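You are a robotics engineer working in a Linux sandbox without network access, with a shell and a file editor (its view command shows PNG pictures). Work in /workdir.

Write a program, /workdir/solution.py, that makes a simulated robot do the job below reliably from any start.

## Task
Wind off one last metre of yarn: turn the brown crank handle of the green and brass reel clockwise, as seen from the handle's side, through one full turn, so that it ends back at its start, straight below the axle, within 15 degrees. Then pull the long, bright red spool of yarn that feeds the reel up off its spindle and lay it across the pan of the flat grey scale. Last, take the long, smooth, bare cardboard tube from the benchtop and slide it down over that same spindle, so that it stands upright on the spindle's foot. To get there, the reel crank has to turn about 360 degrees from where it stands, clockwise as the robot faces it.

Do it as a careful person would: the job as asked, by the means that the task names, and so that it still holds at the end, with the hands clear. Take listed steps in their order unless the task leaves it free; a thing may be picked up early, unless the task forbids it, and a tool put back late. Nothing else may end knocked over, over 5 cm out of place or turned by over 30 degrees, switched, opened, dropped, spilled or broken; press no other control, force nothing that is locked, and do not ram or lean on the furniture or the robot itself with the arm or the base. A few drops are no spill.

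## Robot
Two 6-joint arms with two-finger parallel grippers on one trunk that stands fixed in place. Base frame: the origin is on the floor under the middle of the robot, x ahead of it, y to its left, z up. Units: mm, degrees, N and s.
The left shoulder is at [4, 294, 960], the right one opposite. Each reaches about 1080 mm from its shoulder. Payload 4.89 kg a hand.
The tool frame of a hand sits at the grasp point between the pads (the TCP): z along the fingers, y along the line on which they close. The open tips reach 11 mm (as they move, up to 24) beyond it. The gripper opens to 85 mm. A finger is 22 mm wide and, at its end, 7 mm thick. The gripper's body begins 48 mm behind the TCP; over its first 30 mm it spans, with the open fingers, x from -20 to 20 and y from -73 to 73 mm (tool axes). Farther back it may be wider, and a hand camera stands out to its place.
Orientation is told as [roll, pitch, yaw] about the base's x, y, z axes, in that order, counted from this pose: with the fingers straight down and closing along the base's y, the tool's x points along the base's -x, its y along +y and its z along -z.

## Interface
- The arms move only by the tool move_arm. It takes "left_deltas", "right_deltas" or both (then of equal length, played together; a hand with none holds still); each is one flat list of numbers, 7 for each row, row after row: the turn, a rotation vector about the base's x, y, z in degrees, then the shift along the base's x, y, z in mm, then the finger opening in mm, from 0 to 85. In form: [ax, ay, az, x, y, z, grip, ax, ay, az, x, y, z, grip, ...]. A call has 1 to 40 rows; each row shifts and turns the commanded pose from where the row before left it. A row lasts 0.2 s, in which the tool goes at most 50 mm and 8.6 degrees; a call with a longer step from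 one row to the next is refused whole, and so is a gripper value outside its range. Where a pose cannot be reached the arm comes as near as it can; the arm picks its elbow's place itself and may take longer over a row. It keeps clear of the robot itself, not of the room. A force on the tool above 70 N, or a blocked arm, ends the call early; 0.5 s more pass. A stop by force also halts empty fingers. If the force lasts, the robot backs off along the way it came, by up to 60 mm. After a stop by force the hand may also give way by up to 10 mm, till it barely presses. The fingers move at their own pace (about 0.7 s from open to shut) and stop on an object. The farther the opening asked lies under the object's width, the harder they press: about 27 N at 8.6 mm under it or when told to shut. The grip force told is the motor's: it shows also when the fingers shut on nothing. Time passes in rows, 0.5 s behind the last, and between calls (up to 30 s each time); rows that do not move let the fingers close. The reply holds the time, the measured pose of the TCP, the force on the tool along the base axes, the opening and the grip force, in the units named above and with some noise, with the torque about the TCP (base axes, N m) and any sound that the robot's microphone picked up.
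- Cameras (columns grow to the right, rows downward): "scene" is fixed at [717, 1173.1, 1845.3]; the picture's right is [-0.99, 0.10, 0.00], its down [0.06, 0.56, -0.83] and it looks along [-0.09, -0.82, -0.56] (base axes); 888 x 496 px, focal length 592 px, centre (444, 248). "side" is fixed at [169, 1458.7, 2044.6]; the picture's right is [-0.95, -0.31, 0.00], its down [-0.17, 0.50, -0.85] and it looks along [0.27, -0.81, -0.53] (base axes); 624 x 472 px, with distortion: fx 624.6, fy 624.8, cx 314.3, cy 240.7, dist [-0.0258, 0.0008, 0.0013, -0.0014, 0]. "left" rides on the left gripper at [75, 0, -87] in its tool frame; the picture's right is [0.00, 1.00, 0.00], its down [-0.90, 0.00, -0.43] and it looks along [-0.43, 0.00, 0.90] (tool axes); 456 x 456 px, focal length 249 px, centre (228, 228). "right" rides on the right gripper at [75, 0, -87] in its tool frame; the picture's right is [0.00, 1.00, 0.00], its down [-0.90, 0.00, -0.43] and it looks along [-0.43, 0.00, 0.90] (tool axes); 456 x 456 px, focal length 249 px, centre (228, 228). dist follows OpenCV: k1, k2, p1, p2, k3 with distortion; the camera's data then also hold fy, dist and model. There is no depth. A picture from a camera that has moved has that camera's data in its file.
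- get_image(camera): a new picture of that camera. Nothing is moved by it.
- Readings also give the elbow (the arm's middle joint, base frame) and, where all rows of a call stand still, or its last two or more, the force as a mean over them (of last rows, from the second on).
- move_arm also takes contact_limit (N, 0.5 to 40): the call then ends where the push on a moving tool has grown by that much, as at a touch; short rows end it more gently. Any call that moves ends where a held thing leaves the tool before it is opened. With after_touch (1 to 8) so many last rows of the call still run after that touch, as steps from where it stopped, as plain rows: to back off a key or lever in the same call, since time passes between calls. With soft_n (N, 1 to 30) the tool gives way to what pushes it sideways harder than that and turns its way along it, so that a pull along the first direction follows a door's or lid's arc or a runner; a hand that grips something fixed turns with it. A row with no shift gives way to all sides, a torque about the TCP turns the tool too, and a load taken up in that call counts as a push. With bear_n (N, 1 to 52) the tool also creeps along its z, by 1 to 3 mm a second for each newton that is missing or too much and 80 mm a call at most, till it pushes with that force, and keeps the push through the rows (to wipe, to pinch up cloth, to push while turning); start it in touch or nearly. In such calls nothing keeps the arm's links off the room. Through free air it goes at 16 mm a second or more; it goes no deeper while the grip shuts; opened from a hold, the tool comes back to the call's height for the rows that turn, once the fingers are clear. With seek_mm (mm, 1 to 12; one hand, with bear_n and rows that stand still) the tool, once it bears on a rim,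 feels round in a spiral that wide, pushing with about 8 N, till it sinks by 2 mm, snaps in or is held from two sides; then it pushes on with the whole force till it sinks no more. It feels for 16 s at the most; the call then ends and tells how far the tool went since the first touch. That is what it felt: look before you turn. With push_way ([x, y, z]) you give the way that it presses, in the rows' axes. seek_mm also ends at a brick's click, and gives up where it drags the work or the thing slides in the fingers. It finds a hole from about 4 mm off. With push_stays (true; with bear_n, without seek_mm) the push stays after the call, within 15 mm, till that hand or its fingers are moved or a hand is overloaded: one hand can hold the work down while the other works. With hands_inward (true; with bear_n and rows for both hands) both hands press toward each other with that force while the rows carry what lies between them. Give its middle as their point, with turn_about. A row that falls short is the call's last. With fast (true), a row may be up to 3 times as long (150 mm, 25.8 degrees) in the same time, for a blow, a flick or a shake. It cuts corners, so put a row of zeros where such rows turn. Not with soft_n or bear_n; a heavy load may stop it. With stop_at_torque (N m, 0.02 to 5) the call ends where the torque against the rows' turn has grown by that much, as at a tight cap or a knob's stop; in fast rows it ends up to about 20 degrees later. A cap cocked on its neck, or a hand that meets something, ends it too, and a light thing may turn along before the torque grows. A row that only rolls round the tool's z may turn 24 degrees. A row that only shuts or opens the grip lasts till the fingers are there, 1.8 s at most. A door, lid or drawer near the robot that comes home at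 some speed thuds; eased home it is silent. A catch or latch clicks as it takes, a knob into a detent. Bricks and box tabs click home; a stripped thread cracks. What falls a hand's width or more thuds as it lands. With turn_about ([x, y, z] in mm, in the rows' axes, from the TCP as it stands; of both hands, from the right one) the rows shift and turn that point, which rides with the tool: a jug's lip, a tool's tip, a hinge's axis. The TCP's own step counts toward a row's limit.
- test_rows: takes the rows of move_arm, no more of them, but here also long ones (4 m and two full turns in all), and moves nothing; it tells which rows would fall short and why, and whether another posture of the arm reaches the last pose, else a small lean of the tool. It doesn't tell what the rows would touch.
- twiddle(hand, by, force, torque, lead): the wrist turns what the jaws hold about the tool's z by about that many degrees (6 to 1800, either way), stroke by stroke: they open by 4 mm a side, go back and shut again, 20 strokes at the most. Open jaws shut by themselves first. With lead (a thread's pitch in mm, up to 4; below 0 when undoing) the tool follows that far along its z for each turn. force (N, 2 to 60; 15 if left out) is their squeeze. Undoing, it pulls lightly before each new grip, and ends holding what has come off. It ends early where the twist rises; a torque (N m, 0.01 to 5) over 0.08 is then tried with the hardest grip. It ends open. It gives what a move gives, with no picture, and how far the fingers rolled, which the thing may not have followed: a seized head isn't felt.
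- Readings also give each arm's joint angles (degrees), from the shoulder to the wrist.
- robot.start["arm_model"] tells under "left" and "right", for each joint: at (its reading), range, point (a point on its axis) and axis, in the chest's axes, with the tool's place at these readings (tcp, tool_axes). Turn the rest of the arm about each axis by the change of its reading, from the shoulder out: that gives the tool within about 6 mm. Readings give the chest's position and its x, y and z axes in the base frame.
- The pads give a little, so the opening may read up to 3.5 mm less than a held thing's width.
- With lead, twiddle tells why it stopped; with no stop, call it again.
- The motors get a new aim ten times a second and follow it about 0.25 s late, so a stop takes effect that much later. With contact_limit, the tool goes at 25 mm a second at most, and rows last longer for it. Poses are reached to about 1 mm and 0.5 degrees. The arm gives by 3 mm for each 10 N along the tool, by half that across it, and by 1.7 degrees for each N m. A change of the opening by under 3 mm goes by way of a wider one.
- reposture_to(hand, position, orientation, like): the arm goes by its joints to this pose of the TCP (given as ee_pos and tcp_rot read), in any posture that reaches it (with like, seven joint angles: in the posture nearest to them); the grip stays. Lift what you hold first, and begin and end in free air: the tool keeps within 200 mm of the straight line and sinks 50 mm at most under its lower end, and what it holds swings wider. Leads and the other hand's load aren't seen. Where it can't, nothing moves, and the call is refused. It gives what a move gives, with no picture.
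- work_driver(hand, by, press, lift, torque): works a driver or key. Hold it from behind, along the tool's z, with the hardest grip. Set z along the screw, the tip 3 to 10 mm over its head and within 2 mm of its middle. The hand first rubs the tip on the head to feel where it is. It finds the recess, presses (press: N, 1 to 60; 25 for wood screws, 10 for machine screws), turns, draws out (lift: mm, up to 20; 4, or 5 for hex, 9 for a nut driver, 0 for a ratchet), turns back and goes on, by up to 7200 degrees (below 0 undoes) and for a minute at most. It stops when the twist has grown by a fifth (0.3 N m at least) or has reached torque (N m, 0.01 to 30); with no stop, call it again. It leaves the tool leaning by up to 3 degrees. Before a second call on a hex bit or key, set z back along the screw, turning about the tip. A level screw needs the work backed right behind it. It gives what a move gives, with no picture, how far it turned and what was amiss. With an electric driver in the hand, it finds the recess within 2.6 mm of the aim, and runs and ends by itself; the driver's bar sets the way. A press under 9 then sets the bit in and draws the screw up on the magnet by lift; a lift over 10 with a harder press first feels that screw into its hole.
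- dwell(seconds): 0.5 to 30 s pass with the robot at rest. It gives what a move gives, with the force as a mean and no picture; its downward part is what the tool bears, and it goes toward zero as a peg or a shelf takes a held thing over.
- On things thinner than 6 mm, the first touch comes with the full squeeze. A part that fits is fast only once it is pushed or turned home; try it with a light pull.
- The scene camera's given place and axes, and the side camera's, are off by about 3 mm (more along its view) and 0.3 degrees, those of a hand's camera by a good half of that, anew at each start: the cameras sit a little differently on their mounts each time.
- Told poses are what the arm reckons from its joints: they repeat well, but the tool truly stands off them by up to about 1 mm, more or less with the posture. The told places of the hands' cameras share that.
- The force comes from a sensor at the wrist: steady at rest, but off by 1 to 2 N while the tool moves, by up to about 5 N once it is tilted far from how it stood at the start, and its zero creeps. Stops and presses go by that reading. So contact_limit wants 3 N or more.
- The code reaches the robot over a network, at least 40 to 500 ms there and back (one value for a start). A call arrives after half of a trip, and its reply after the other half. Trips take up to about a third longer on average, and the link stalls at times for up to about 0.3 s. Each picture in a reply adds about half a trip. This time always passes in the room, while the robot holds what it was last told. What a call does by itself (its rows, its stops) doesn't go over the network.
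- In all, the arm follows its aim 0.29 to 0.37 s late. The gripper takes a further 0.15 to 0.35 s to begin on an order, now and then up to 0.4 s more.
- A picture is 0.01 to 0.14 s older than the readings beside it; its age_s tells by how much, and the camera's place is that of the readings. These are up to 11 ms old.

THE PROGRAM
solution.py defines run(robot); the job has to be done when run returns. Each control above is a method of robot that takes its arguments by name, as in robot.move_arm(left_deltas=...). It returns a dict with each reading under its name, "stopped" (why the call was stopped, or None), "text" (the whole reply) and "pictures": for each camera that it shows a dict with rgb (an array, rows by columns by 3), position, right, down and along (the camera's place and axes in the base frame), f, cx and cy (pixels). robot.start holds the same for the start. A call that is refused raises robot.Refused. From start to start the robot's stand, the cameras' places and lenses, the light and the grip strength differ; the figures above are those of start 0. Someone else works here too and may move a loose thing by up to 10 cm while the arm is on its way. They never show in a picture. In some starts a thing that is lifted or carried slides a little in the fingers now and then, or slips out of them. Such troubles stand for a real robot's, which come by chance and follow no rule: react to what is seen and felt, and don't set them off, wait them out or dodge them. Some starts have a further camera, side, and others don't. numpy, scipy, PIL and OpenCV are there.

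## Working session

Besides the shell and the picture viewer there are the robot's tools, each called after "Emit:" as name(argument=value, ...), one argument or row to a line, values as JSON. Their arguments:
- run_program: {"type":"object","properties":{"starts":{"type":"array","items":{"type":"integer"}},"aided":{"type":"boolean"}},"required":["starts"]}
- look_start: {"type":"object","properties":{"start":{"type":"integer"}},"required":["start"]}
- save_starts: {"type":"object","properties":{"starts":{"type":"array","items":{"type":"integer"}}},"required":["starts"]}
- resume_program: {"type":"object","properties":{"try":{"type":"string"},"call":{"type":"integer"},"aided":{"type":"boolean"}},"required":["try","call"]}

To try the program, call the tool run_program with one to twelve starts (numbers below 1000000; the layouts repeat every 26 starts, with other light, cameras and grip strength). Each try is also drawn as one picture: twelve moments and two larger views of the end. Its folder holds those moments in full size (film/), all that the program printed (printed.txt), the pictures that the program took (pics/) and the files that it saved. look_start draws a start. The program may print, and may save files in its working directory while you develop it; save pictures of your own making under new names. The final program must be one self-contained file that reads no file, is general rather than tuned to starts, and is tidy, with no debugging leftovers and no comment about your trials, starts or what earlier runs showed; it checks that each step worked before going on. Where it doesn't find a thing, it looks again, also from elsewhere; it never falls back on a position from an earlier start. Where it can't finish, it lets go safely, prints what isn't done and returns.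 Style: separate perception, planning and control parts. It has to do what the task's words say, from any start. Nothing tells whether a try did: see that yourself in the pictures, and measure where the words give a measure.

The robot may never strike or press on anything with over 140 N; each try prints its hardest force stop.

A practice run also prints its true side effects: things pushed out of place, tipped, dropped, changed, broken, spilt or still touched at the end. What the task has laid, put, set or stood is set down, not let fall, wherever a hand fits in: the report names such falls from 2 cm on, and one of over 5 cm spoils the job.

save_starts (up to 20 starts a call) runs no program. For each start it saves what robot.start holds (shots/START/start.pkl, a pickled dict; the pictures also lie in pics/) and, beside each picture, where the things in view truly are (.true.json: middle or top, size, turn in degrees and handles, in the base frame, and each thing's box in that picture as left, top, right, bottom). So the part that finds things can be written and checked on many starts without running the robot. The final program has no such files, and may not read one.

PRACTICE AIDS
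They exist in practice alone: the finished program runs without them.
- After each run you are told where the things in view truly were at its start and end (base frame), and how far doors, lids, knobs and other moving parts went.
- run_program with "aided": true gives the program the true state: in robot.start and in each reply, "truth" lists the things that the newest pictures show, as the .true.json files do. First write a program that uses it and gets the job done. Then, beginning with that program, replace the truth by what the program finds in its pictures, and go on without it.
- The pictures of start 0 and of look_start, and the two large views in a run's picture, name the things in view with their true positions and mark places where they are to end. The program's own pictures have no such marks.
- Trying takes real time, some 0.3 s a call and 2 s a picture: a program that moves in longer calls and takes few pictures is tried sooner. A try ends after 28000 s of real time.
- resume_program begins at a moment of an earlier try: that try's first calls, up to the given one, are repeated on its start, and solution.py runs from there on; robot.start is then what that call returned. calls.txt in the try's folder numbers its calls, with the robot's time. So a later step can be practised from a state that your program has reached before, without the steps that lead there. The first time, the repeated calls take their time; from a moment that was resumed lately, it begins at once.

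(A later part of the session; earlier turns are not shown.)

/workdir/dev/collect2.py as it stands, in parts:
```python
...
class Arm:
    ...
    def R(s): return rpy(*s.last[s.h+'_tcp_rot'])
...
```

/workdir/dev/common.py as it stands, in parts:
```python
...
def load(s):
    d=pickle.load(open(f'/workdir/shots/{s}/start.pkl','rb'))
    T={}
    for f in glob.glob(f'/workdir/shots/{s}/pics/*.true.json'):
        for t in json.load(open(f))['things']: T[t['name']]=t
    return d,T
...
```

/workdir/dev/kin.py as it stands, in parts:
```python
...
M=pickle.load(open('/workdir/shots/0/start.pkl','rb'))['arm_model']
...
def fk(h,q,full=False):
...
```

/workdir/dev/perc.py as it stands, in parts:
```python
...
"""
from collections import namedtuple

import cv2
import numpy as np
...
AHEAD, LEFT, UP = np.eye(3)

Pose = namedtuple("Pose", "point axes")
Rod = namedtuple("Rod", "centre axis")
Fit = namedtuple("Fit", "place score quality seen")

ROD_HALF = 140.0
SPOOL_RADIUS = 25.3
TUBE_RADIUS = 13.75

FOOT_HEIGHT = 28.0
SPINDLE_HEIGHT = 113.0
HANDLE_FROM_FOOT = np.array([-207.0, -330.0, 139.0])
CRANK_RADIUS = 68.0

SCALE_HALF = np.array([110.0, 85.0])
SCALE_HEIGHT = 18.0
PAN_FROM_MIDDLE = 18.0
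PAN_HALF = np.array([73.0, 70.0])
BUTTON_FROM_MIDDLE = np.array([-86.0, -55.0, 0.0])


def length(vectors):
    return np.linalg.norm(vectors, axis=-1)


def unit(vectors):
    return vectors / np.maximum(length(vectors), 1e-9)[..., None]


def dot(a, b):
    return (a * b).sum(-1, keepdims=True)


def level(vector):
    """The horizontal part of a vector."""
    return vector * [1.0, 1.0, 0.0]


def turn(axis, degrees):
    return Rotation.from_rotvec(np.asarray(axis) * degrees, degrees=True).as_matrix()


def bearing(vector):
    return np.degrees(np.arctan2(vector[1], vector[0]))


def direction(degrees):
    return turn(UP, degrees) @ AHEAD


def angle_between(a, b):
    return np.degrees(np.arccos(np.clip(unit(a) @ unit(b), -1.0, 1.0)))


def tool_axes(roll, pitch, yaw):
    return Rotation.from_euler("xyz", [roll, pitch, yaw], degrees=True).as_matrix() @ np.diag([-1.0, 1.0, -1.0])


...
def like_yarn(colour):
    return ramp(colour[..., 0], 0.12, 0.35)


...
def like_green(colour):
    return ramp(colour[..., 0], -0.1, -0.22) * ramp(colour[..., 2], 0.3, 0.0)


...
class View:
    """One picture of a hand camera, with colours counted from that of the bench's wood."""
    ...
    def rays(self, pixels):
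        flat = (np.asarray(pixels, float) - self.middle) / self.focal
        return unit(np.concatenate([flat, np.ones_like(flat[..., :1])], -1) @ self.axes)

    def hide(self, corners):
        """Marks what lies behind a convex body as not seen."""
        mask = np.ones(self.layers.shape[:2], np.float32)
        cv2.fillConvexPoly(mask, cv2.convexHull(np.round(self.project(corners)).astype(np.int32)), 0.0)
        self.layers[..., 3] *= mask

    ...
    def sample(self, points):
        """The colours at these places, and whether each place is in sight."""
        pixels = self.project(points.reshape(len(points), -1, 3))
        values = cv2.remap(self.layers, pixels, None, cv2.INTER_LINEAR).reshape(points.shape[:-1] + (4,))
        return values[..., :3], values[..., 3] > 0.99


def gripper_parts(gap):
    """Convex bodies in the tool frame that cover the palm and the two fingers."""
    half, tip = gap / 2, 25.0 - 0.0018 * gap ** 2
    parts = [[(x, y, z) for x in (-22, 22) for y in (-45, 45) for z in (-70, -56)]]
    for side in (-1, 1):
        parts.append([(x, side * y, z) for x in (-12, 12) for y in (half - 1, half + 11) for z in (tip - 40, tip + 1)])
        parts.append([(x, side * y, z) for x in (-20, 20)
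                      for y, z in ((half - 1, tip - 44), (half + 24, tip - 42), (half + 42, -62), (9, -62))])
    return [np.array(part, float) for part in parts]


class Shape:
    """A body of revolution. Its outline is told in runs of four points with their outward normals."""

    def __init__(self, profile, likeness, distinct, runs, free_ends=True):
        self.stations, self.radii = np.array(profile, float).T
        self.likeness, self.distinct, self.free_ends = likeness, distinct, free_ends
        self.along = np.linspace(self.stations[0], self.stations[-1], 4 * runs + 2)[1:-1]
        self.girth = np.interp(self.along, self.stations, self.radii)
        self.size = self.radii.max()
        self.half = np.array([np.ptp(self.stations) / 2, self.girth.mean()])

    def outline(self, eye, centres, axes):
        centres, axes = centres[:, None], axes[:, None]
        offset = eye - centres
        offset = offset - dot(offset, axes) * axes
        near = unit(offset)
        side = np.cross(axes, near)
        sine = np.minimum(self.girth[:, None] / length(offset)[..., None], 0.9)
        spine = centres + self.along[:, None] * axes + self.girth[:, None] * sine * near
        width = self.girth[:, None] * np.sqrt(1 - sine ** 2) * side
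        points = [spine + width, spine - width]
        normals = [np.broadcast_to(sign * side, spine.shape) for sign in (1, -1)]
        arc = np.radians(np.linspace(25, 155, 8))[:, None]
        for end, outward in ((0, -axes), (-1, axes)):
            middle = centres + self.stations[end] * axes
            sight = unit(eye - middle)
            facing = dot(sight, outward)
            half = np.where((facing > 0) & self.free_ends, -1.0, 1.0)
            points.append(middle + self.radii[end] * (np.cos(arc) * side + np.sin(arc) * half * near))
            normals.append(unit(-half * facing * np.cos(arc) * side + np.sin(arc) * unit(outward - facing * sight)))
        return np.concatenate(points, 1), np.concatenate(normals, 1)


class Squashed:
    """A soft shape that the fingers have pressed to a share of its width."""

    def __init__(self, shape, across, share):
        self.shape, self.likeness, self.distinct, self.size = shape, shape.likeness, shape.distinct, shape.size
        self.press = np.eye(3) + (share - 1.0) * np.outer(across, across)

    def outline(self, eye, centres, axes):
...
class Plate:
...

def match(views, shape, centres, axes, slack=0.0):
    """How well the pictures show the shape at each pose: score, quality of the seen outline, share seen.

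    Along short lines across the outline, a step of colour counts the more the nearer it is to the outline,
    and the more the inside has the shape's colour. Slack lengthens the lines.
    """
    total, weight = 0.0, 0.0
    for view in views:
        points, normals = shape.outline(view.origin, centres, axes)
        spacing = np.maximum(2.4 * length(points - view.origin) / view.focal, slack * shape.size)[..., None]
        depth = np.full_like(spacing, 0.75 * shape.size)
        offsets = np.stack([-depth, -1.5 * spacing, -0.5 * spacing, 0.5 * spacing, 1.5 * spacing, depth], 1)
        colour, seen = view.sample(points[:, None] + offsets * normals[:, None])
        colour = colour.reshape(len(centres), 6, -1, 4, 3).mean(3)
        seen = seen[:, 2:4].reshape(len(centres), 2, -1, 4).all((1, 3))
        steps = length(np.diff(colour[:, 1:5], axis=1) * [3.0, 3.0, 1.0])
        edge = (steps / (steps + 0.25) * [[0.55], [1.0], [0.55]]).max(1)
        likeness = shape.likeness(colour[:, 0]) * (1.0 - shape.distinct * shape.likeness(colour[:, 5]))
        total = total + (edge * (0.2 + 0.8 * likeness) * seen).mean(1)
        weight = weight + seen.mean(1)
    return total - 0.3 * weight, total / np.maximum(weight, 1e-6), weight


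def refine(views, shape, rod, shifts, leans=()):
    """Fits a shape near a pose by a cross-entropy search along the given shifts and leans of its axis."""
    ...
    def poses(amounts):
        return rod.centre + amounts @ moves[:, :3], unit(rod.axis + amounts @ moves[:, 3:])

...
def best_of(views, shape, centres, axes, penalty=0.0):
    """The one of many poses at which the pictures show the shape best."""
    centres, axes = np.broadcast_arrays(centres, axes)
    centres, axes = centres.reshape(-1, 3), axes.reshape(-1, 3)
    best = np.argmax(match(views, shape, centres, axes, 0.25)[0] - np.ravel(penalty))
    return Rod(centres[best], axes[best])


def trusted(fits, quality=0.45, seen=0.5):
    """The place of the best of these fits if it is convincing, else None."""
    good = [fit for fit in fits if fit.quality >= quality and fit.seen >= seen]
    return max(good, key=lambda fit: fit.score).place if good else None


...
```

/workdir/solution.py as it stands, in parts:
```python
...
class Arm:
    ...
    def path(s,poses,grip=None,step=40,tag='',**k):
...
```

View /workdir/dev/a.png

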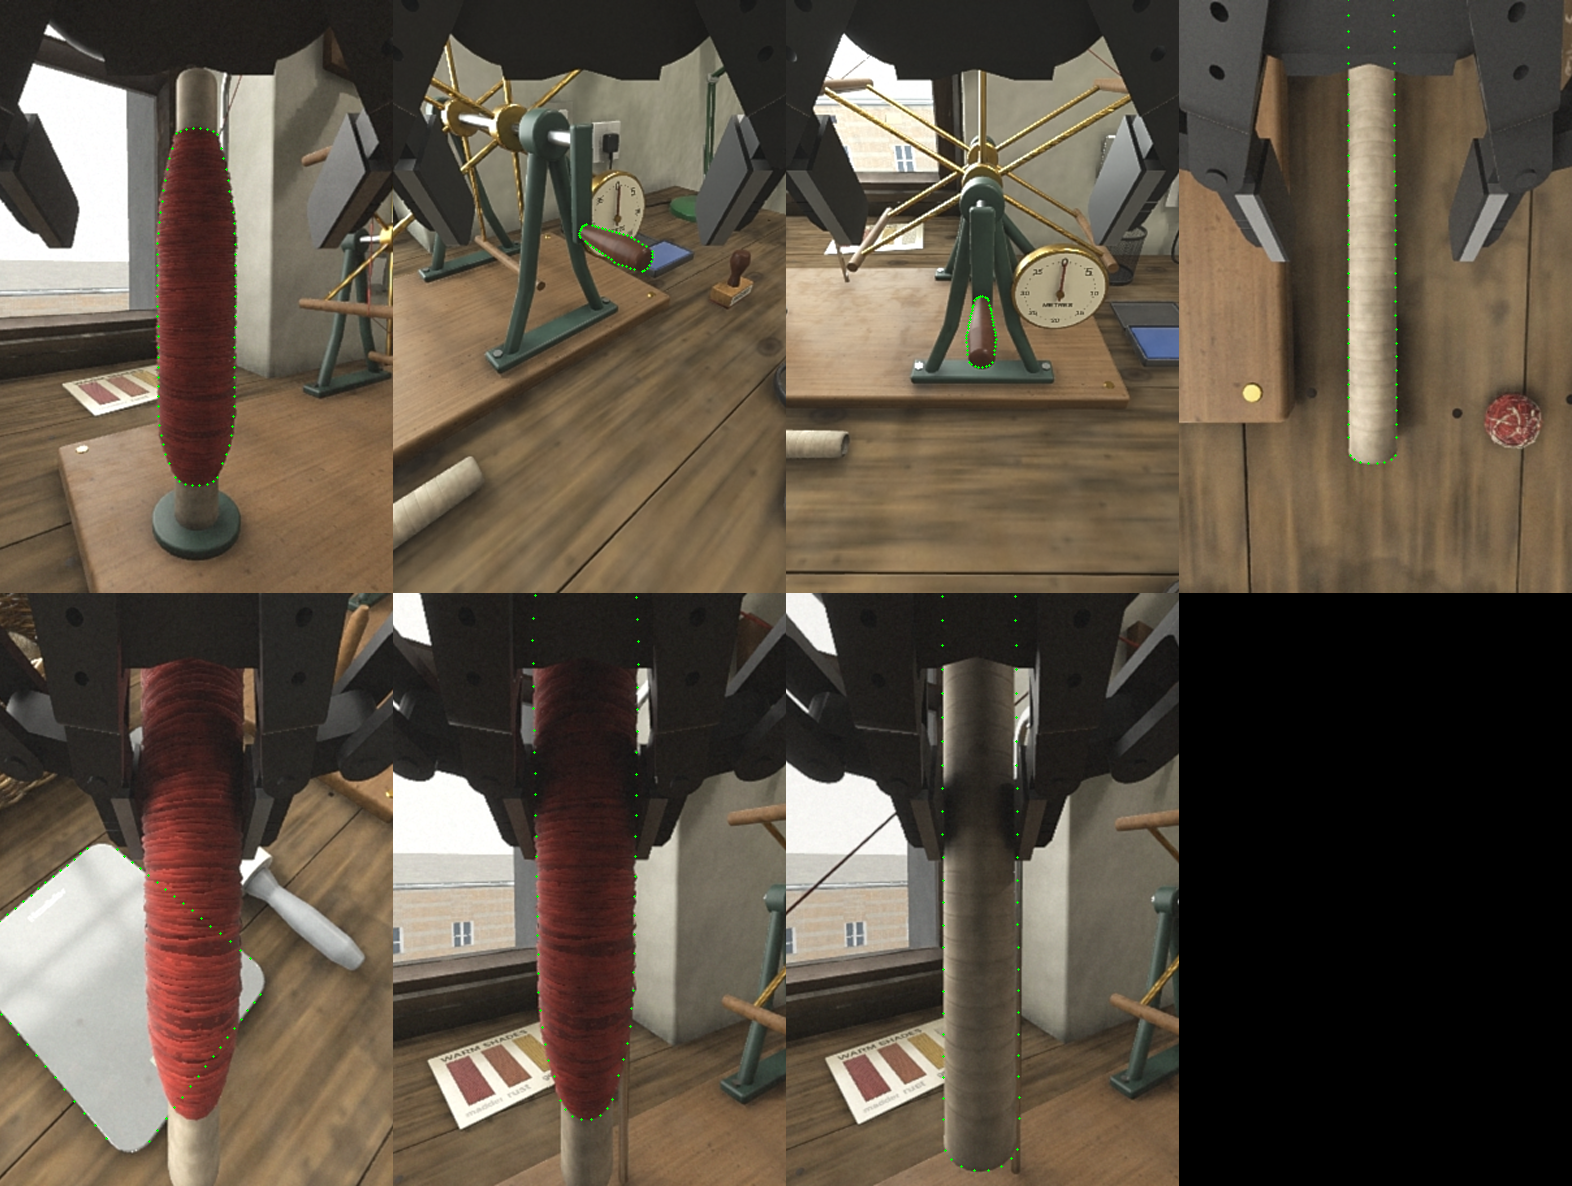

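```bash
cd /workdir/dev; python3 - <<'E'
from kin import *
np.set_printoptions(precision=0,suppress=True)
q=np.array(M['left']['at']);P,R,pts=fk('left',q,True)
print([R.T@(p-P) for p in pts]);print(M['left']['range'])
E
cat > plan.py <<'E'


# ----------------------------------------------------------------------------------------------
# Planning
# ----------------------------------------------------------------------------------------------

SURVEY = {"left": Pose(np.array([380.0, 170.0, 1330.0]), tool_axes(0, -35, 0)),
          "right": Pose(np.array([380.0, -200.0, 1330.0]), tool_axes(0, -35, 0))}
REST = {"left": Pose(np.array([400.0, 320.0, 1300.0]), tool_axes(0, -20, 0)),
        "right": Pose(np.array([400.0, -450.0, 1320.0]), tool_axes(0, -30, 20))}

CAMERA_IN_HAND = np.array([75.0, 0.0, -87.0])
CLEAR_SIGHT_IN_HAND = unit(np.array([-0.14, 0.0, 1.0]))
HAND_BALLS = np.array([[0, 45, 0, 14], [0, -45, 0, 14], [0, 48, -55, 26], [0, -48, -55, 26], [0, 0, -100, 45],
                       [75, 0, -87, 30], [0, 0, -170, 48], [0, 0, -230, 55], [0, 0, -290, 70]], float)
REEL_BOXES = np.array([[[-125, -500, -6], [150, -170, 370]],
                       [[-232, -345, 125], [-150, -315, 220]],
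                       [[90, -102, -6], [110, -82, 370]],
                       [[-12, -102, 348], [110, -50, 370]]], float)
BOARD = np.array([[-150.0, -500.0], [150.0, 70.0]])
BOARD_HEIGHT = 22.0


def shifted(pose, shift):
    return Pose(pose.point + shift, pose.axes)


def backed(pose, distance):
    """The pose drawn back along the fingers."""
    return shifted(pose, -distance * pose.axes[:, 2])


def step_between(start, goal):
    """The turn, as a rotation vector, and the shift that lead from one pose to another."""
    return Rotation.from_matrix(goal.axes @ start.axes.T).as_rotvec(degrees=True), goal.point - start.point


def alike(a, b, shift, degrees):
    twist, offset = step_between(a, b)
    return length(offset) < shift and length(twist) < degrees


def in_hand(rod, hand):
    return Rod((rod.centre - hand.point) @ hand.axes, rod.axis @ hand.axes)


def in_room(hold, hand):
    return Rod(hand.point + hand.axes @ hold.centre, hand.axes @ hold.axis)


def wide_end(rod):
    return rod.centre - ROD_HALF * rod.axis


def slanted_hold(lean, along, depth):
    """A rod in the tool frame that the fingers meet at a slant, so that one grip serves lying and standing."""
    axis = turn(LEFT, -lean) @ -AHEAD
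    return Rod(along * axis + depth * np.cross(LEFT, axis), axis)


def hand_for(rod, hold, heading=None):
    """The pose of the hand that puts a held rod there. An upright rod leaves the hand's heading free."""
    closing = direction((bearing(rod.axis) if heading is None else heading) + 90)
    axes = Rotation.align_vectors([rod.axis, closing], [hold.axis, LEFT], weights=[100, 1])[0].as_matrix()
    return Pose(rod.centre - axes @ hold.centre, axes)


def viewpoints(target):
    """Poses from which a hand camera sees a place past the fingers, the nearest first."""
    for pitch, yaw, distance in ((-10, 0, 340), (-25, -35, 420), (-25, 0, 560), (-30, 35, 520), (0, 0, 600), (-45, -20, 700)):
        axes = tool_axes(0, pitch, yaw)
        yield Pose(target - axes @ (distance * CLEAR_SIGHT_IN_HAND + CAMERA_IN_HAND), axes)


class Reel:
    """Where the reel stands, told by the top of its spindle's foot and the way its axle points."""

    def __init__(self, foot, heading):
        self.foot, self.heading = foot, heading
        self.loaded = True

    @property
    def axes(self):
        return turn(UP, self.heading)

    @property
    def bench(self):
        return self.foot[2] - FOOT_HEIGHT

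    def place(self, offset):
        return self.foot + self.axes @ offset

    def pose(self, point, offset, pitch, yaw):
        return Pose(point + self.axes @ offset, tool_axes(0, pitch, self.heading + yaw))

    def on_spindle(self, raised=0.0):
        return Rod(self.foot + (ROD_HALF + raised) * UP, UP)

    def handle_at(self, lowest, angle):
        """Where the handle is once it has gone clockwise by this angle from its lowest place."""
        return lowest + CRANK_RADIUS * (UP - turn(self.axes[:, 0], angle) @ UP)

    def crank_pose(self, lowest, angle, roll):
        return Pose(self.handle_at(lowest, angle), turn(self.axes[:, 0], roll) @ tool_axes(0, -50, self.heading))

    def handle_viewpoints(self, handle):
        return [self.pose(handle, *view) for view in (([-70, 0, 120], -30, 0), ([-70, 90, 70], -30, -40),
                                                      ([-80, -80, 100], -30, 35), ([-130, 40, 90], -40, -15))]

    def watch_poses(self):
        """Poses from which the right hand sees the spindle, the scale and what the left hand holds."""
        return [self.pose(self.foot, *view) for view in (([-270, -250, 372], -40, 40), ([-300, -200, 300], -45, 25),
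                                                         ([-330, -330, 400], -45, 45))]

    def room_left(self, hand, hold=None):
        """How far the hand, and the rod that it holds, stay from the reel."""
        balls = HAND_BALLS
        if hold is not None:
            spine = hold.centre + np.linspace(-ROD_HALF + 10, ROD_HALF - 10, 14)[:, None] * hold.axis
            balls = np.vstack([balls, np.c_[spine, np.full(len(spine), 15.0)]])
        points = (hand.point + balls[:, :3] @ hand.axes.T - self.foot) @ self.axes
        width, height = (SPOOL_RADIUS, 2 * ROD_HALF) if self.loaded else (9.0, SPINDLE_HEIGHT)
        boxes = np.concatenate([REEL_BOXES, [[[-width, -width, 0], [width, width, height]]]])[:, :, None]
        return (length(points - np.clip(points, boxes[:, 0], boxes[:, 1])) - balls[:, 3]).min()

    def way_is_clear(self, poses, hold=None):
        """Whether a way keeps off the reel; it may begin close by if it comes no closer."""
        least = min(8.0, self.room_left(poses[0], hold) - 2.0)
        for start, goal in zip(poses, poses[1:]):
            twist, shift = step_between(start, goal)
            for share in np.linspace(0, 1, 2 + int(length(shift) / 15 + length(twist) / 5)):
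                if self.room_left(Pose(start.point + share * shift, turn(twist, share) @ start.axes), hold) < least:
                    return False
        return True

    def ways(self, start, goal, hold=None):
        """The ways from pose to pose that keep off the reel: straight, over the top, or round by the front."""
        def aside(pose, height, front):
            return shifted(pose, max(0.0, self.bench + height - pose.point[2]) * UP
                           - max(0.0, (pose.point - self.foot) @ self.axes[:, 0] + front) * self.axes[:, 0])

        options = [[goal]]
        for height, front in ((200, -1e3), (300, -1e3), (300, 130), (300, 330), (460, 330)):
            options.append([aside(start, height, -1e3), aside(start, height, front), aside(goal, height, front), goal])
            options.append([aside(start, 0, front), aside(goal, height, front), goal])
        return (way for way in options if self.way_is_clear([start] + way, hold))


def lying_grasps(rod, along, depth, either_way):
    """Holds for a lying rod with their hand poses, the best first."""
    ways = sorted((1, -1), key=lambda way: -way * rod.axis @ direction(-70)) if either_way else (1,)
    for lean, slide in ((30, 0), (30, 35), (30, -35), (12, 0), (12, 60), (12, -60)):
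        for way in ways:
            hold = slanted_hold(lean, along + slide, depth)
            yield hand_for(Rod(rod.centre, way * rod.axis), hold), Rod(hold.centre, way * hold.axis)


def laying_poses(pan, hold):
    """Hand poses that lay a held spool along a diagonal of the scale, where the least of it juts out."""
    way = -np.sign(hold.axis[0])
    axes = [direction(bearing(pan.axis) + degrees) for degrees in (-43, 43, -137, 137, -90, 0, 90, 180)]
    axes[:4] = sorted(axes[:4], key=lambda axis: -axis @ direction(-65))
    return [hand_for(Rod(pan.centre + SPOOL_RADIUS * UP, axis), Rod(hold.centre, way * hold.axis)) for axis in axes]


def lies_on_pan(spool, pan):
    offset = (spool.centre - pan.centre) @ turn(UP, bearing(pan.axis))
    return bool(np.all(np.abs(offset[:2]) < PAN_HALF - 30) and abs(offset[2] - SPOOL_RADIUS) < 14)
E
```

```text
[array([301., 279., 452.]), array([357., 152., 452.]), array([357., 152., 452.]), array([302., 271.,  27.]), array([  40.,  157., -242.]), array([  92.,   40., -242.]), array([   0.,    0., -142.])]
[[-170.0, 170.0], [-95.0, 112.0], [0.0, 0.0], [2.0, 164.0], [-66.0, 273.0], [-170.0, 170.0], [-175.0, 175.0]]
```

```bash
cd /workdir/dev; python3 - <<'E'
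s=open('perc.py').read()
a=s.index('class Shape:')
s=s[:a]+'''class Shape:
    """A body of revolution, with its colour and the quality of match that is enough to take it as seen.

    The outline is told in runs of four points with their outward normals. Distinct tells how far it counts
    against a match if the surroundings have the same colour.
    """

    def __init__(self, profile, likeness, enough, distinct=0.0, runs=8, free_ends=True):
        self.stations, self.radii = np.array(profile, float).T
        self.likeness, self.enough, self.distinct, self.free_ends = likeness, enough, distinct, free_ends
        self.along = np.linspace(self.stations[0], self.stations[-1], 4 * runs + 2)[1:-1, None]
        self.girth = np.interp(self.along, self.stations, self.radii)
        self.size = self.radii.max()
        self.half = np.array([np.ptp(self.stations) / 2, self.girth.mean()])
        self.press = np.eye(3)

    def squashed(self, across, width):
        """The same shape, pressed to this width."""
        pressed = copy(self)
        pressed.press = np.eye(3) + (min(width / (2 * self.size), 1.0) - 1.0) * np.outer(across, across)
        return pressed

    def outline(self, eye, centres, axes):
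        centres, axes = centres[:, None], axes[:, None]
        eye = (eye - centres) @ np.linalg.inv(self.press)
        offset = eye - dot(eye, axes) * axes
        near = unit(offset)
        side = np.cross(axes, near)
        sine = np.minimum(self.girth / length(offset)[..., None], 0.9)
        spine = self.along * axes + self.girth * sine * near
        points = [spine + way * self.girth * np.sqrt(1 - sine ** 2) * side for way in (1, -1)]
        normals = [np.broadcast_to(way * side, spine.shape) for way in (1, -1)]
        arc = np.radians(np.linspace(25, 155, 8))[:, None]
        for end, outward in ((0, -axes), (-1, axes)):
            middle = self.stations[end] * axes
            sight = unit(eye - middle)
            facing = dot(sight, outward)
            half = np.where((facing > 0) & self.free_ends, -1.0, 1.0)
            points.append(middle + self.radii[end] * (np.cos(arc) * side + np.sin(arc) * half * near))
            normals.append(unit(-half * facing * np.cos(arc) * side + np.sin(arc) * unit(outward - facing * sight)))
        return centres + np.concatenate(points, 1) @ self.press, np.concatenate(normals, 1)


class Plate:
    """A level rectangle that is matched like a Shape; its axis runs along its long side."""

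    def __init__(self, half, likeness, enough, distinct):
        self.half, self.likeness, self.enough, self.distinct, self.size = half, likeness, enough, distinct, 20.0
        spread = np.linspace(-0.78, 0.78, 16)[:, None]
        normals = np.array([[1.0, 0.0], [-1.0, 0.0], [0.0, 1.0], [0.0, -1.0]])
        self.points = np.concatenate([(normal + spread * normal[::-1]) * half for normal in normals])
        self.normals = np.repeat(normals, len(spread), 0)

    def outline(self, eye, centres, axes):
        frames = np.stack([axes, np.cross(UP, axes)], 1)
        return centres[:, None] + self.points @ frames, self.normals @ frames


YARN = Shape(YARN_PROFILE, like_yarn, 0.56, distinct=0.9, free_ends=False)
LIT_CARD = Shape(TUBE_PROFILE, like_card, 0.54, distinct=0.5)
SHADED_CARD = Shape(TUBE_PROFILE, like_shaded_card, 0.48)
HANDLE = Shape(HANDLE_PROFILE, like_rosewood, 0.48, distinct=0.5, runs=4)
SPINDLE = Shape(SPINDLE_PROFILE, like_brown, 0.62, runs=4)
SCALE = Plate(SCALE_HALF, like_grey, 0.55, distinct=0.7)


'''+s[s.index('def match'):s.index('def trusted')]+'''def trusted(shape, fits, seen):
    """The place of the best of these fits that is convincing, or None."""
    good = [fit for fit in fits if fit.quality >= shape.enough and fit.seen >= seen]
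    return max(good, key=lambda fit: fit.score).place if good else None


def around(centre, reach):
    """A cube of places."""
    return centre + np.moveaxis(np.indices((9, 9, 9)) - 4, 0, -1) * reach / 4


def find_among(views, shape, centres, axis, leans=()):
    """Finds a shape at or near one of these places."""
    fit = refine(views, shape, best_of(views, shape, centres, axis), np.eye(3) * 0.4 * shape.size, leans)
    return trusted(shape, [fit], 0.6 * len(views))


def find_standing_spool(views):
    """Tries the spool at all depths behind each large red patch."""
    fits = []
    for view in views:
        red = (like_yarn(view.layers) * view.layers[..., 3] > 0.6).astype(np.uint8)
        _, _, boxes, middles = cv2.connectedComponentsWithStats(cv2.morphologyEx(red, cv2.MORPH_OPEN, np.ones((3, 3))))
        for patch in 1 + np.argsort(-boxes[1:, cv2.CC_STAT_AREA])[:3]:
            centres = view.origin + np.arange(250, 1300, 8)[:, None] * view.rays(middles[patch])
            rod = best_of(views, YARN, centres + np.arange(-60, 61, 20)[:, None, None] * UP, UP)
            fits.append(refine(views, YARN, rod, np.eye(3) * 12))
    return trusted(YARN, fits, 0.65 * len(views))


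def find_reel_heading(views, foot):
    """The way that the reel's axle points, from where its green stand shows around the spindle."""
    half = np.concatenate([np.linspace(start, end, 5) for start, end in STAND_LINES])
    stand = np.concatenate([half, half * [1, -1, 1]]) + HANDLE_FROM_FOOT * LEFT
    headings = np.arange(-60.0, 60.0, 0.5)
    points = foot + np.array([stand @ turn(UP, heading).T for heading in headings])
    votes = [like_green(colour) * seen for colour, seen in (view.sample(points) for view in views)]
    share = np.convolve(np.max(np.mean(votes, 2), 0), np.ones(3) / 3, "same")
    return headings[np.argmax(share)] if share.max() > 0.3 else None


def patches_from_above(view, shape, height):
    """The two places on a level plane where a patch of the shape's colour, length and width shows best."""
    cell = 4.0
    ahead, left = np.meshgrid(np.arange(150, 1250, cell), np.arange(-750, 950, cell), indexing="ij")
    grid = np.dstack([ahead, left, np.full_like(ahead, height)])
    colour, seen = view.sample(grid)
    plan = ((shape.likeness(colour) - 0.4) * seen).astype(np.float32)
    offsets = np.moveaxis(np.indices((81, 81)) - 40, 0, -1) * cell
    bearings = np.arange(0.0, 180.0, 5.0)
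    answers = []
    for degrees in bearings:
        outside = (np.abs(offsets @ turn(UP, degrees)[:2, :2]) - shape.half).max(-1)
        core, rim = outside <= 0, (outside > 3) & (outside < 18)
        answers.append(cv2.filter2D(plan, -1, (core / core.sum() - rim / rim.sum()).astype(np.float32)))
    answer, which = np.max(answers, 0), np.argmax(answers, 0)
    for _ in range(2):
        peak = np.unravel_index(np.argmax(answer), answer.shape)
        yield Rod(grid[peak], direction(bearings[which[peak]]))
        answer[length(grid - grid[peak]) < 60] = -1.0


def find_lying(views, shape, height, doubt=10.0):
    """Finds a rod that lies at this height, give or take the doubt."""
    fits = []
    for view in views:
        for centre, axis in patches_from_above(view, shape, height):
            across = np.cross(UP, axis)
            shifts = [8 * axis, 4 * across, doubt * unit(view.origin - centre)]
            fits += [refine(views, shape, Rod(centre, way * axis), shifts, [0.04 * across]) for way in (1, -1)]
    return trusted(shape, fits, 0.55 * len(views))


def find_pan(views, top, before=None):
    """Finds the middle of the scale's pan; the axis points away from the end with the tare button."""
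    fits = [refine(views, SCALE, rod, [8 * AHEAD, 8 * LEFT], [0.05 * np.cross(UP, rod.axis)])
            for view in views for rod in patches_from_above(view, SCALE, top)]
    body = trusted(SCALE, fits, 0.35 * len(views))
    if body is None:
        return None
    if before is not None and abs(before.axis @ body.axis) > 0.7:
        axis = body.axis * np.sign(before.axis @ body.axis)
    else:
        axis = max((body.axis, -body.axis), key=lambda way: button_darkness(views, body.centre, way))
    return Rod(body.centre + PAN_FROM_MIDDLE * axis, axis)


def button_darkness(views, middle, axis):
    """How dark the spot is where the tare button would be if the scale pointed this way."""
    spots = BUTTON_FROM_MIDDLE + np.array([[x, y, 0] for x in range(-8, 9, 2) for y in range(-8, 9, 2)])
    samples = [view.sample((middle + spots @ turn(UP, bearing(axis)).T)[None]) for view in views]
    light = np.concatenate([colour[seen][:, 2] for colour, seen in samples])
    return -np.percentile(light, 20) if len(light) > 20 else 0.0


def find_held(views, shape, hand, rod):
    """Finds a rod between the fingers; it may have slid along itself or swung about their line of closing."""
    across = hand.axes[:, 1]
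    normal = np.cross(rod.axis, across)
    ahead = (rod.centre - hand.point) @ rod.axis
    slide, swing, sink = (part[..., None] for part in np.meshgrid(
        np.arange(-105, 106, 7), np.radians(np.arange(-36, 37, 3)), (-7, 0, 7), indexing="ij"))
    axes = np.cos(swing) * rod.axis + np.sin(swing) * normal
    centres = rod.centre - ahead * rod.axis + (ahead + slide) * axes + sink * normal
    rod = best_of(views, shape, centres, axes, 0.0003 * abs(slide) + 0.05 * abs(swing))
    fit = refine(views, shape, rod, [5 * rod.axis, 4 * normal, 1.5 * across], [0.04 * normal, 0.012 * across])
    return trusted(shape, [fit], 1.0)


def without_spool(view, spool, shape=YARN):
    """The view, with what lies behind the spool marked as not seen."""
    parts = [part.outline(view.origin, spool.centre[None], spool.axis[None]) for part in (shape, SHADED_CARD)]
    view.hide(np.concatenate([(points + 3 * normals)[0] for points, normals in parts]))
    return view
'''
s=s.replace("from collections import namedtuple\n","from collections import namedtuple\nfrom copy import copy\n")
a=s.index('Pose = namedtuple');b=s.index('def length')
s=s[:a]+'''Pose = namedtuple("Pose", "point axes")
Rod = namedtuple("Rod", "centre axis")  # the axis points from the wide end to the narrow one
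Fit = namedtuple("Fit", "place score quality seen")

# Profiles are lists of (place along the axis, radius). The spool is yarn on a tube like the bare one.
ROD_HALF = 140.0
SPOOL_RADIUS = 25.3
TUBE_PROFILE = [(-ROD_HALF, 15), (ROD_HALF, 12.5)]
YARN_PROFILE = [(-112, 15), (-98, 20.5), (-88, 23), (-73, 24.8), (39, 24.8), (59, 22.7), (78, 19.7), (104.5, 13.5)]
HANDLE_PROFILE = [(-22.5, 8.5), (-2, 11), (42, 6.5)]
SPINDLE_PROFILE = [(3, 8.5), (102, 7.5)]

# The reel's parts are told from the top of the spindle's foot, with x along the axle and away from the handle.
FOOT_HEIGHT = 28.0
SPINDLE_HEIGHT = 113.0
CRANK_RADIUS = 68.0
HANDLE_FROM_FOOT = np.array([-207.0, -330.0, 139.0])
STAND_LINES = [([-111, 10, 4], [-111, 80, 4]), ([-111, 58, 15], [-111, 35, 72]), ([-111, 31, 92], [-111, 15, 182])]
BOARD = np.array([[-150.0, -500.0], [150.0, 70.0]])
REEL_BOXES = np.array([[[-125, -500, -6], [150, -170, 370]], [[-232, -345, 125], [-150, -315, 220]],
                       [[90, -102, -6], [110, -82, 370]], [[-12, -102, 348], [110, -50, 370]]], float)

SCALE_HALF = np.array([110.0, 85.0])
SCALE_HEIGHT = 18.0
PAN_HALF = np.array([73.0, 70.0])
PAN_FROM_MIDDLE = 18.0
BUTTON_FROM_MIDDLE = np.array([-86.0, -55.0, 0.0])


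def finger_reach(gap):
    """How far the fingertips reach beyond the TCP."""
    return 25.0 - 0.0018 * gap ** 2


'''+s[b:]
s=s.replace("half, tip = gap / 2, 25.0 - 0.0018 * gap ** 2","half, tip = gap / 2, finger_reach(gap)")
open('perc.py','w').write(s)
E
cat > plan.py <<'E'


# ----------------------------------------------------------------------------------------------
# Planning
# ----------------------------------------------------------------------------------------------

# How a rod looks and is gripped: the opening on the way to it, the gaps that show a hold, and so on.
Thing = namedtuple("Thing", "name lying raised radius opening gaps soft wide_end_first")
SPOOL = Thing("spool", YARN, YARN, SPOOL_RADIUS, 70.0, (21.0, 48.0), True, False)
TUBE = Thing("tube", LIT_CARD, SHADED_CARD, 13.75, 44.0, (20.0, 32.0), False, True)

OPEN = 85.0
LEAN = 30.0
STANDING_HEADINGS = (-30, -45, -15, -60)
SURVEYS = [{"left": Pose(np.array([x, y + 185.0, z]), tool_axes(0, pitch, yaw)),
            "right": Pose(np.array([x, y - 185.0, z]), tool_axes(0, pitch, yaw))}
           for x, y, z, pitch, yaw in ((380, -15, 1330, -35, 0), (330, 120, 1380, -40, -15), (330, -150, 1380, -40, 15))]
REST = {"left": Pose(np.array([400.0, 320.0, 1300.0]), tool_axes(0, -20, 0)),
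        "right": Pose(np.array([400.0, -450.0, 1320.0]), tool_axes(0, -30, 20))}

CAMERA_IN_HAND = np.array([75.0, 0.0, -87.0])
CLEAR_SIGHT_IN_HAND = unit(np.array([-0.14, 0.0, 1.0]))
HAND_BALLS = np.array([[0, 30, 0, 18], [0, -30, 0, 18], [0, 48, -55, 26], [0, -48, -55, 26], [0, 0, -100, 45],
                       [75, 0, -87, 30], [0, 0, -170, 48], [0, 0, -245, 75]], float)


def shifted(pose, shift):
    return Pose(pose.point + shift, pose.axes)


def backed(pose, distance):
    """The pose drawn back along the fingers."""
    return shifted(pose, -distance * pose.axes[:, 2])


def heading_of(pose):
    return bearing(np.cross(pose.axes[:, 1], UP))


def step_between(start, goal):
    """The turn, as a rotation vector, and the shift that lead from one pose to another."""
    return Rotation.from_matrix(goal.axes @ start.axes.T).as_rotvec(degrees=True), goal.point - start.point


def alike(a, b, shift, degrees):
    twist, offset = step_between(a, b)
    return length(offset) < shift and length(twist) < degrees


def in_hand(rod, hand):
    return Rod((rod.centre - hand.point) @ hand.axes, rod.axis @ hand.axes)


def in_room(hold, hand):
    return Rod(hand.point + hand.axes @ hold.centre, hand.axes @ hold.axis)


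def lower_end(rod):
    return rod.centre - ROD_HALF * rod.axis * np.sign(rod.axis[2])


def fingertip_depth(gap, lean):
    """How far the lowest corner of a finger is under the TCP."""
    return finger_reach(gap) * np.cos(np.radians(lean)) + 11.0 * np.sin(np.radians(lean))


def slanted_hold(depth, lean=LEAN, along=12.0):
    """A rod in the tool frame. The fingers meet it at a slant, so that one grip serves lying and standing."""
    axis = turn(LEFT, -lean) @ -AHEAD
    return Rod(along * axis + depth * np.cross(LEFT, axis), axis)


def hand_for(rod, hold, heading=None):
    """The pose that brings a held rod onto this line, the hand above it. An upright line needs a heading."""
    closing = direction((bearing(rod.axis) if heading is None else heading) + 90)
    axis = -hold.axis * np.sign(hold.axis[0])
    axes = Rotation.align_vectors([rod.axis, closing], [axis, LEFT], weights=[100, 1])[0].as_matrix()
    return Pose(rod.centre - axes @ hold.centre, axes)


def viewpoints(target):
    """Poses from which a hand camera sees a place past the fingers, the nearest first."""
    for pitch, yaw, distance in ((-10, 0, 340), (-25, -35, 420), (-25, 0, 560), (-30, 35, 520), (-45, -20, 680)):
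        axes = tool_axes(0, pitch, yaw)
        yield Pose(target - axes @ (distance * CLEAR_SIGHT_IN_HAND + CAMERA_IN_HAND), axes)


Grasp = namedtuple("Grasp", "way lean along")


def lying_grasps(thing, rod):
    """The ways to grip a lying rod, the best first."""
    def cost(grasp):
        wrong_end = thing.wide_end_first and grasp.way < 0
        return (100 * wrong_end + angle_between(grasp.way * rod.axis, direction(-70)) / 10
                + LEAN - grasp.lean + abs(grasp.along - 12) / 3)

    return sorted((Grasp(way, lean, along) for way in (1, -1) for lean in (LEAN, 12.0) for along in (12, -25, 45)),
                  key=cost)


def grasp_pose(thing, rod, grasp):
    """The pose in which the shut fingertips just clear what the rod lies on."""
    hold = slanted_hold(fingertip_depth(28.0, grasp.lean) + 1.0 - thing.radius, grasp.lean, grasp.along)
    return hand_for(Rod(rod.centre, grasp.way * rod.axis), hold)


def laying_poses(pan, hold):
    """Poses that lay a held spool over the pan; first along a diagonal of the scale, where least of it juts out."""
    axes = [direction(bearing(pan.axis) + degrees) for degrees in (-43, 43, -137, 137, -90, 0, 90, 180)]
    axes[:4] = sorted(axes[:4], key=lambda axis: angle_between(axis, direction(-65)))
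    return [hand_for(Rod(pan.centre + SPOOL_RADIUS * UP, axis), hold) for axis in axes]


def high_over(pose):
    """An easy pose well above a low one, with the fingers straight down."""
    return Pose(pose.point + [-60.0, 0.0, 170.0], tool_axes(0, 0, heading_of(pose)))


def lies_on_pan(spool, pan):
    offset = (spool.centre - pan.centre) @ turn(UP, bearing(pan.axis))
    return np.all(np.abs(offset[:2]) < PAN_HALF - 30) and abs(offset[2] - SPOOL_RADIUS) < 14


class Reel:
    """Where the reel stands, told by the top of its spindle's foot and by the heading of its axle."""

    def __init__(self, foot, heading):
        self.foot, self.heading = foot, heading
        self.loaded = True

    @property
    def axes(self):
        return turn(UP, self.heading)

    @property
    def axle(self):
        return direction(self.heading)

    @property
    def bench(self):
        return self.foot[2] - FOOT_HEIGHT

    def place(self, offset):
        return self.foot + self.axes @ offset

    def pose(self, point, offset, pitch, yaw):
        return Pose(point + self.axes @ offset, tool_axes(0, pitch, self.heading + yaw))

    def on_spindle(self):
        return Rod(self.foot + ROD_HALF * UP, UP)

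    def standing_poses(self, hold):
        """Poses in which a held rod stands on the spindle's foot."""
        return [hand_for(self.on_spindle(), hold, self.heading + heading) for heading in STANDING_HEADINGS]

    def is_threaded(self, rod):
        """Whether the spindle reaches into a rod."""
        offset = lower_end(rod) - self.foot
        return offset[2] < SPINDLE_HEIGHT - 10 and length(level(offset)) < 15 and abs(rod.axis[2]) > 0.95

    def off_board(self, point):
        """The level offset of a place from the nearest place on the reel's board."""
        local = ((point - self.foot) @ self.axes)[:2]
        return self.axes[:, :2] @ (local - np.clip(local, *BOARD))

    def handle_at(self, lowest, angle):
        """Where the handle is once it has gone clockwise by this angle from its lowest place."""
        return lowest + CRANK_RADIUS * (UP - turn(self.axle, angle) @ UP)

    def crank_angle(self, lowest, handle, about):
        _, left, up = (handle - lowest - CRANK_RADIUS * UP) @ self.axes
        return about + (np.degrees(np.arctan2(left, -up)) - about + 180) % 360 - 180

    def crank_strokes(self, lowest, angle):
        """Arcs from this angle to a full turn, each with its last angle. The hand rolls along with the handle."""
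        count = int(np.ceil(abs(360 - angle) / 92))
        sweep = (360 - angle) / count
        parts = np.linspace(0, sweep, 2 + int(abs(sweep) / 6.2))
        for start in angle + sweep * np.arange(count):
            yield [Pose(self.handle_at(lowest, start + part), turn(self.axle, part - sweep / 2)
                        @ tool_axes(0, -50, self.heading)) for part in parts], start + sweep

    def handle_viewpoints(self, handle):
        """Pairs of poses from which the right hand sees the handle."""
        pairs = [(([-70, 0, 120], -30, 0), ([-70, 90, 70], -30, -40)),
                 (([-130, 30, 130], -35, -10), ([-90, -90, 80], -30, 35))]
        return [[self.pose(handle, *view) for view in pair] for pair in pairs]

    def watch_poses(self):
        """Poses from which the right hand sees the spindle, the scale and what the left hand holds."""
        views = [([-270, -250, 372], -40, 40), ([-290, -210, 290], -48, 35), ([-350, -300, 420], -42, 45)]
        return [self.pose(self.foot, *view) for view in views]

    def room_left(self, hand, hold=None):
        """How far the hand, and a rod in it, stay from the reel."""
        balls = HAND_BALLS
        if hold is not None:
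            spine = hold.centre + np.linspace(10 - ROD_HALF, ROD_HALF - 10, 14)[:, None] * hold.axis
            balls = np.vstack([balls, np.c_[spine, np.full(len(spine), 15.0)]])
        points = (hand.point + balls[:, :3] @ hand.axes.T - self.foot) @ self.axes
        width, height = (SPOOL_RADIUS, 2 * ROD_HALF) if self.loaded else (9.0, SPINDLE_HEIGHT)
        boxes = np.concatenate([REEL_BOXES, [[[-width, -width, 0], [width, width, height]]]])[:, :, None]
        return (length(points - np.clip(points, boxes[:, 0], boxes[:, 1])) - balls[:, 3]).min()

    def is_clear(self, poses, hold=None):
        """Whether a way keeps off the reel; it may begin close by if it comes no closer."""
        least = min(8.0, self.room_left(poses[0], hold) - 2.0)
        for start, goal in zip(poses, poses[1:]):
            twist, shift = step_between(start, goal)
            for share in np.linspace(0, 1, 2 + int(length(shift) / 15 + length(twist) / 5)):
                if self.room_left(Pose(start.point + share * shift, turn(twist, share) @ start.axes), hold) < least:
                    return False
        return True

    def ways(self, start, goal, hold=None):
        """The ways from pose to pose that keep off the reel: straight, or by a place higher up and more in front."""
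        def aside(pose, height, front):
            beyond = max(0.0, (pose.point - self.foot) @ self.axle + front)
            return shifted(pose, max(0.0, self.bench + height - pose.point[2]) * UP - beyond * self.axle)

        options = [[goal]]
        for height, front in ((260, 0), (320, 150), (320, 340), (460, 340)):
            first, last = aside(start, height, front), aside(goal, height, front)
            halfway = Pose((first.point + last.point) / 2, tool_axes(0, -15, (heading_of(start) + heading_of(goal)) / 2))
            options += [[last, goal], [halfway, goal], [aside(start, height, -np.inf), first, halfway, last, goal]]
        return (way for way in options if self.is_clear([start] + way, hold))
E
cat > ctrl.py <<'E'


# ----------------------------------------------------------------------------------------------
# Control
# ----------------------------------------------------------------------------------------------


class Failure(Exception):
    """A step can't be finished."""


class Slipped(Exception):
    """The held thing has left the fingers."""


class Arm:
    """One arm, with the pose that it was last told and the thing that it holds."""

    def __init__(self, robot, side):
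        self.robot, self.side, self.reading = robot, side, robot.start
        self.aim, self.opening = self.pose, OPEN
        self.thing = self.hold = self.wood = None

    @property
    def pose(self):
        return Pose(np.array(self.reading[self.side + "_ee_pos"], float),
                    tool_axes(*self.reading[self.side + "_tcp_rot"]))

    @property
    def gap(self):
        return float(self.reading[self.side + "_finger_gap"])

    @property
    def rod(self):
        return in_room(self.hold, self.pose)

    def look(self):
        picture = self.robot.get_image(camera=self.side)["pictures"][self.side]
        view = View(picture, self.pose, self.gap, self.wood)
        self.wood = view.wood
        return view

    def rows(self, way, stride, swing):
        rows = []
        for start, goal in zip([self.aim] + way, way):
            twist, shift = step_between(start, goal)
            count = int(np.ceil(max(1.0, length(shift) / stride, length(twist) / swing)))
            rows += [np.r_[twist / count, shift / count, self.opening]] * count
        return rows

    def deltas(self, rows):
        return {self.side + "_deltas": np.concatenate(rows).tolist()}

    def reaches(self, way):
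        return "fall short" not in self.robot.test_rows(**self.deltas(self.rows(way, 400.0, 90.0)))["text"]

    def push(self, way, opening=None, stride=45.0, **options):
        """Moves along a way, also under load. Tells whether it got through."""
        self.opening = self.opening if opening is None else opening
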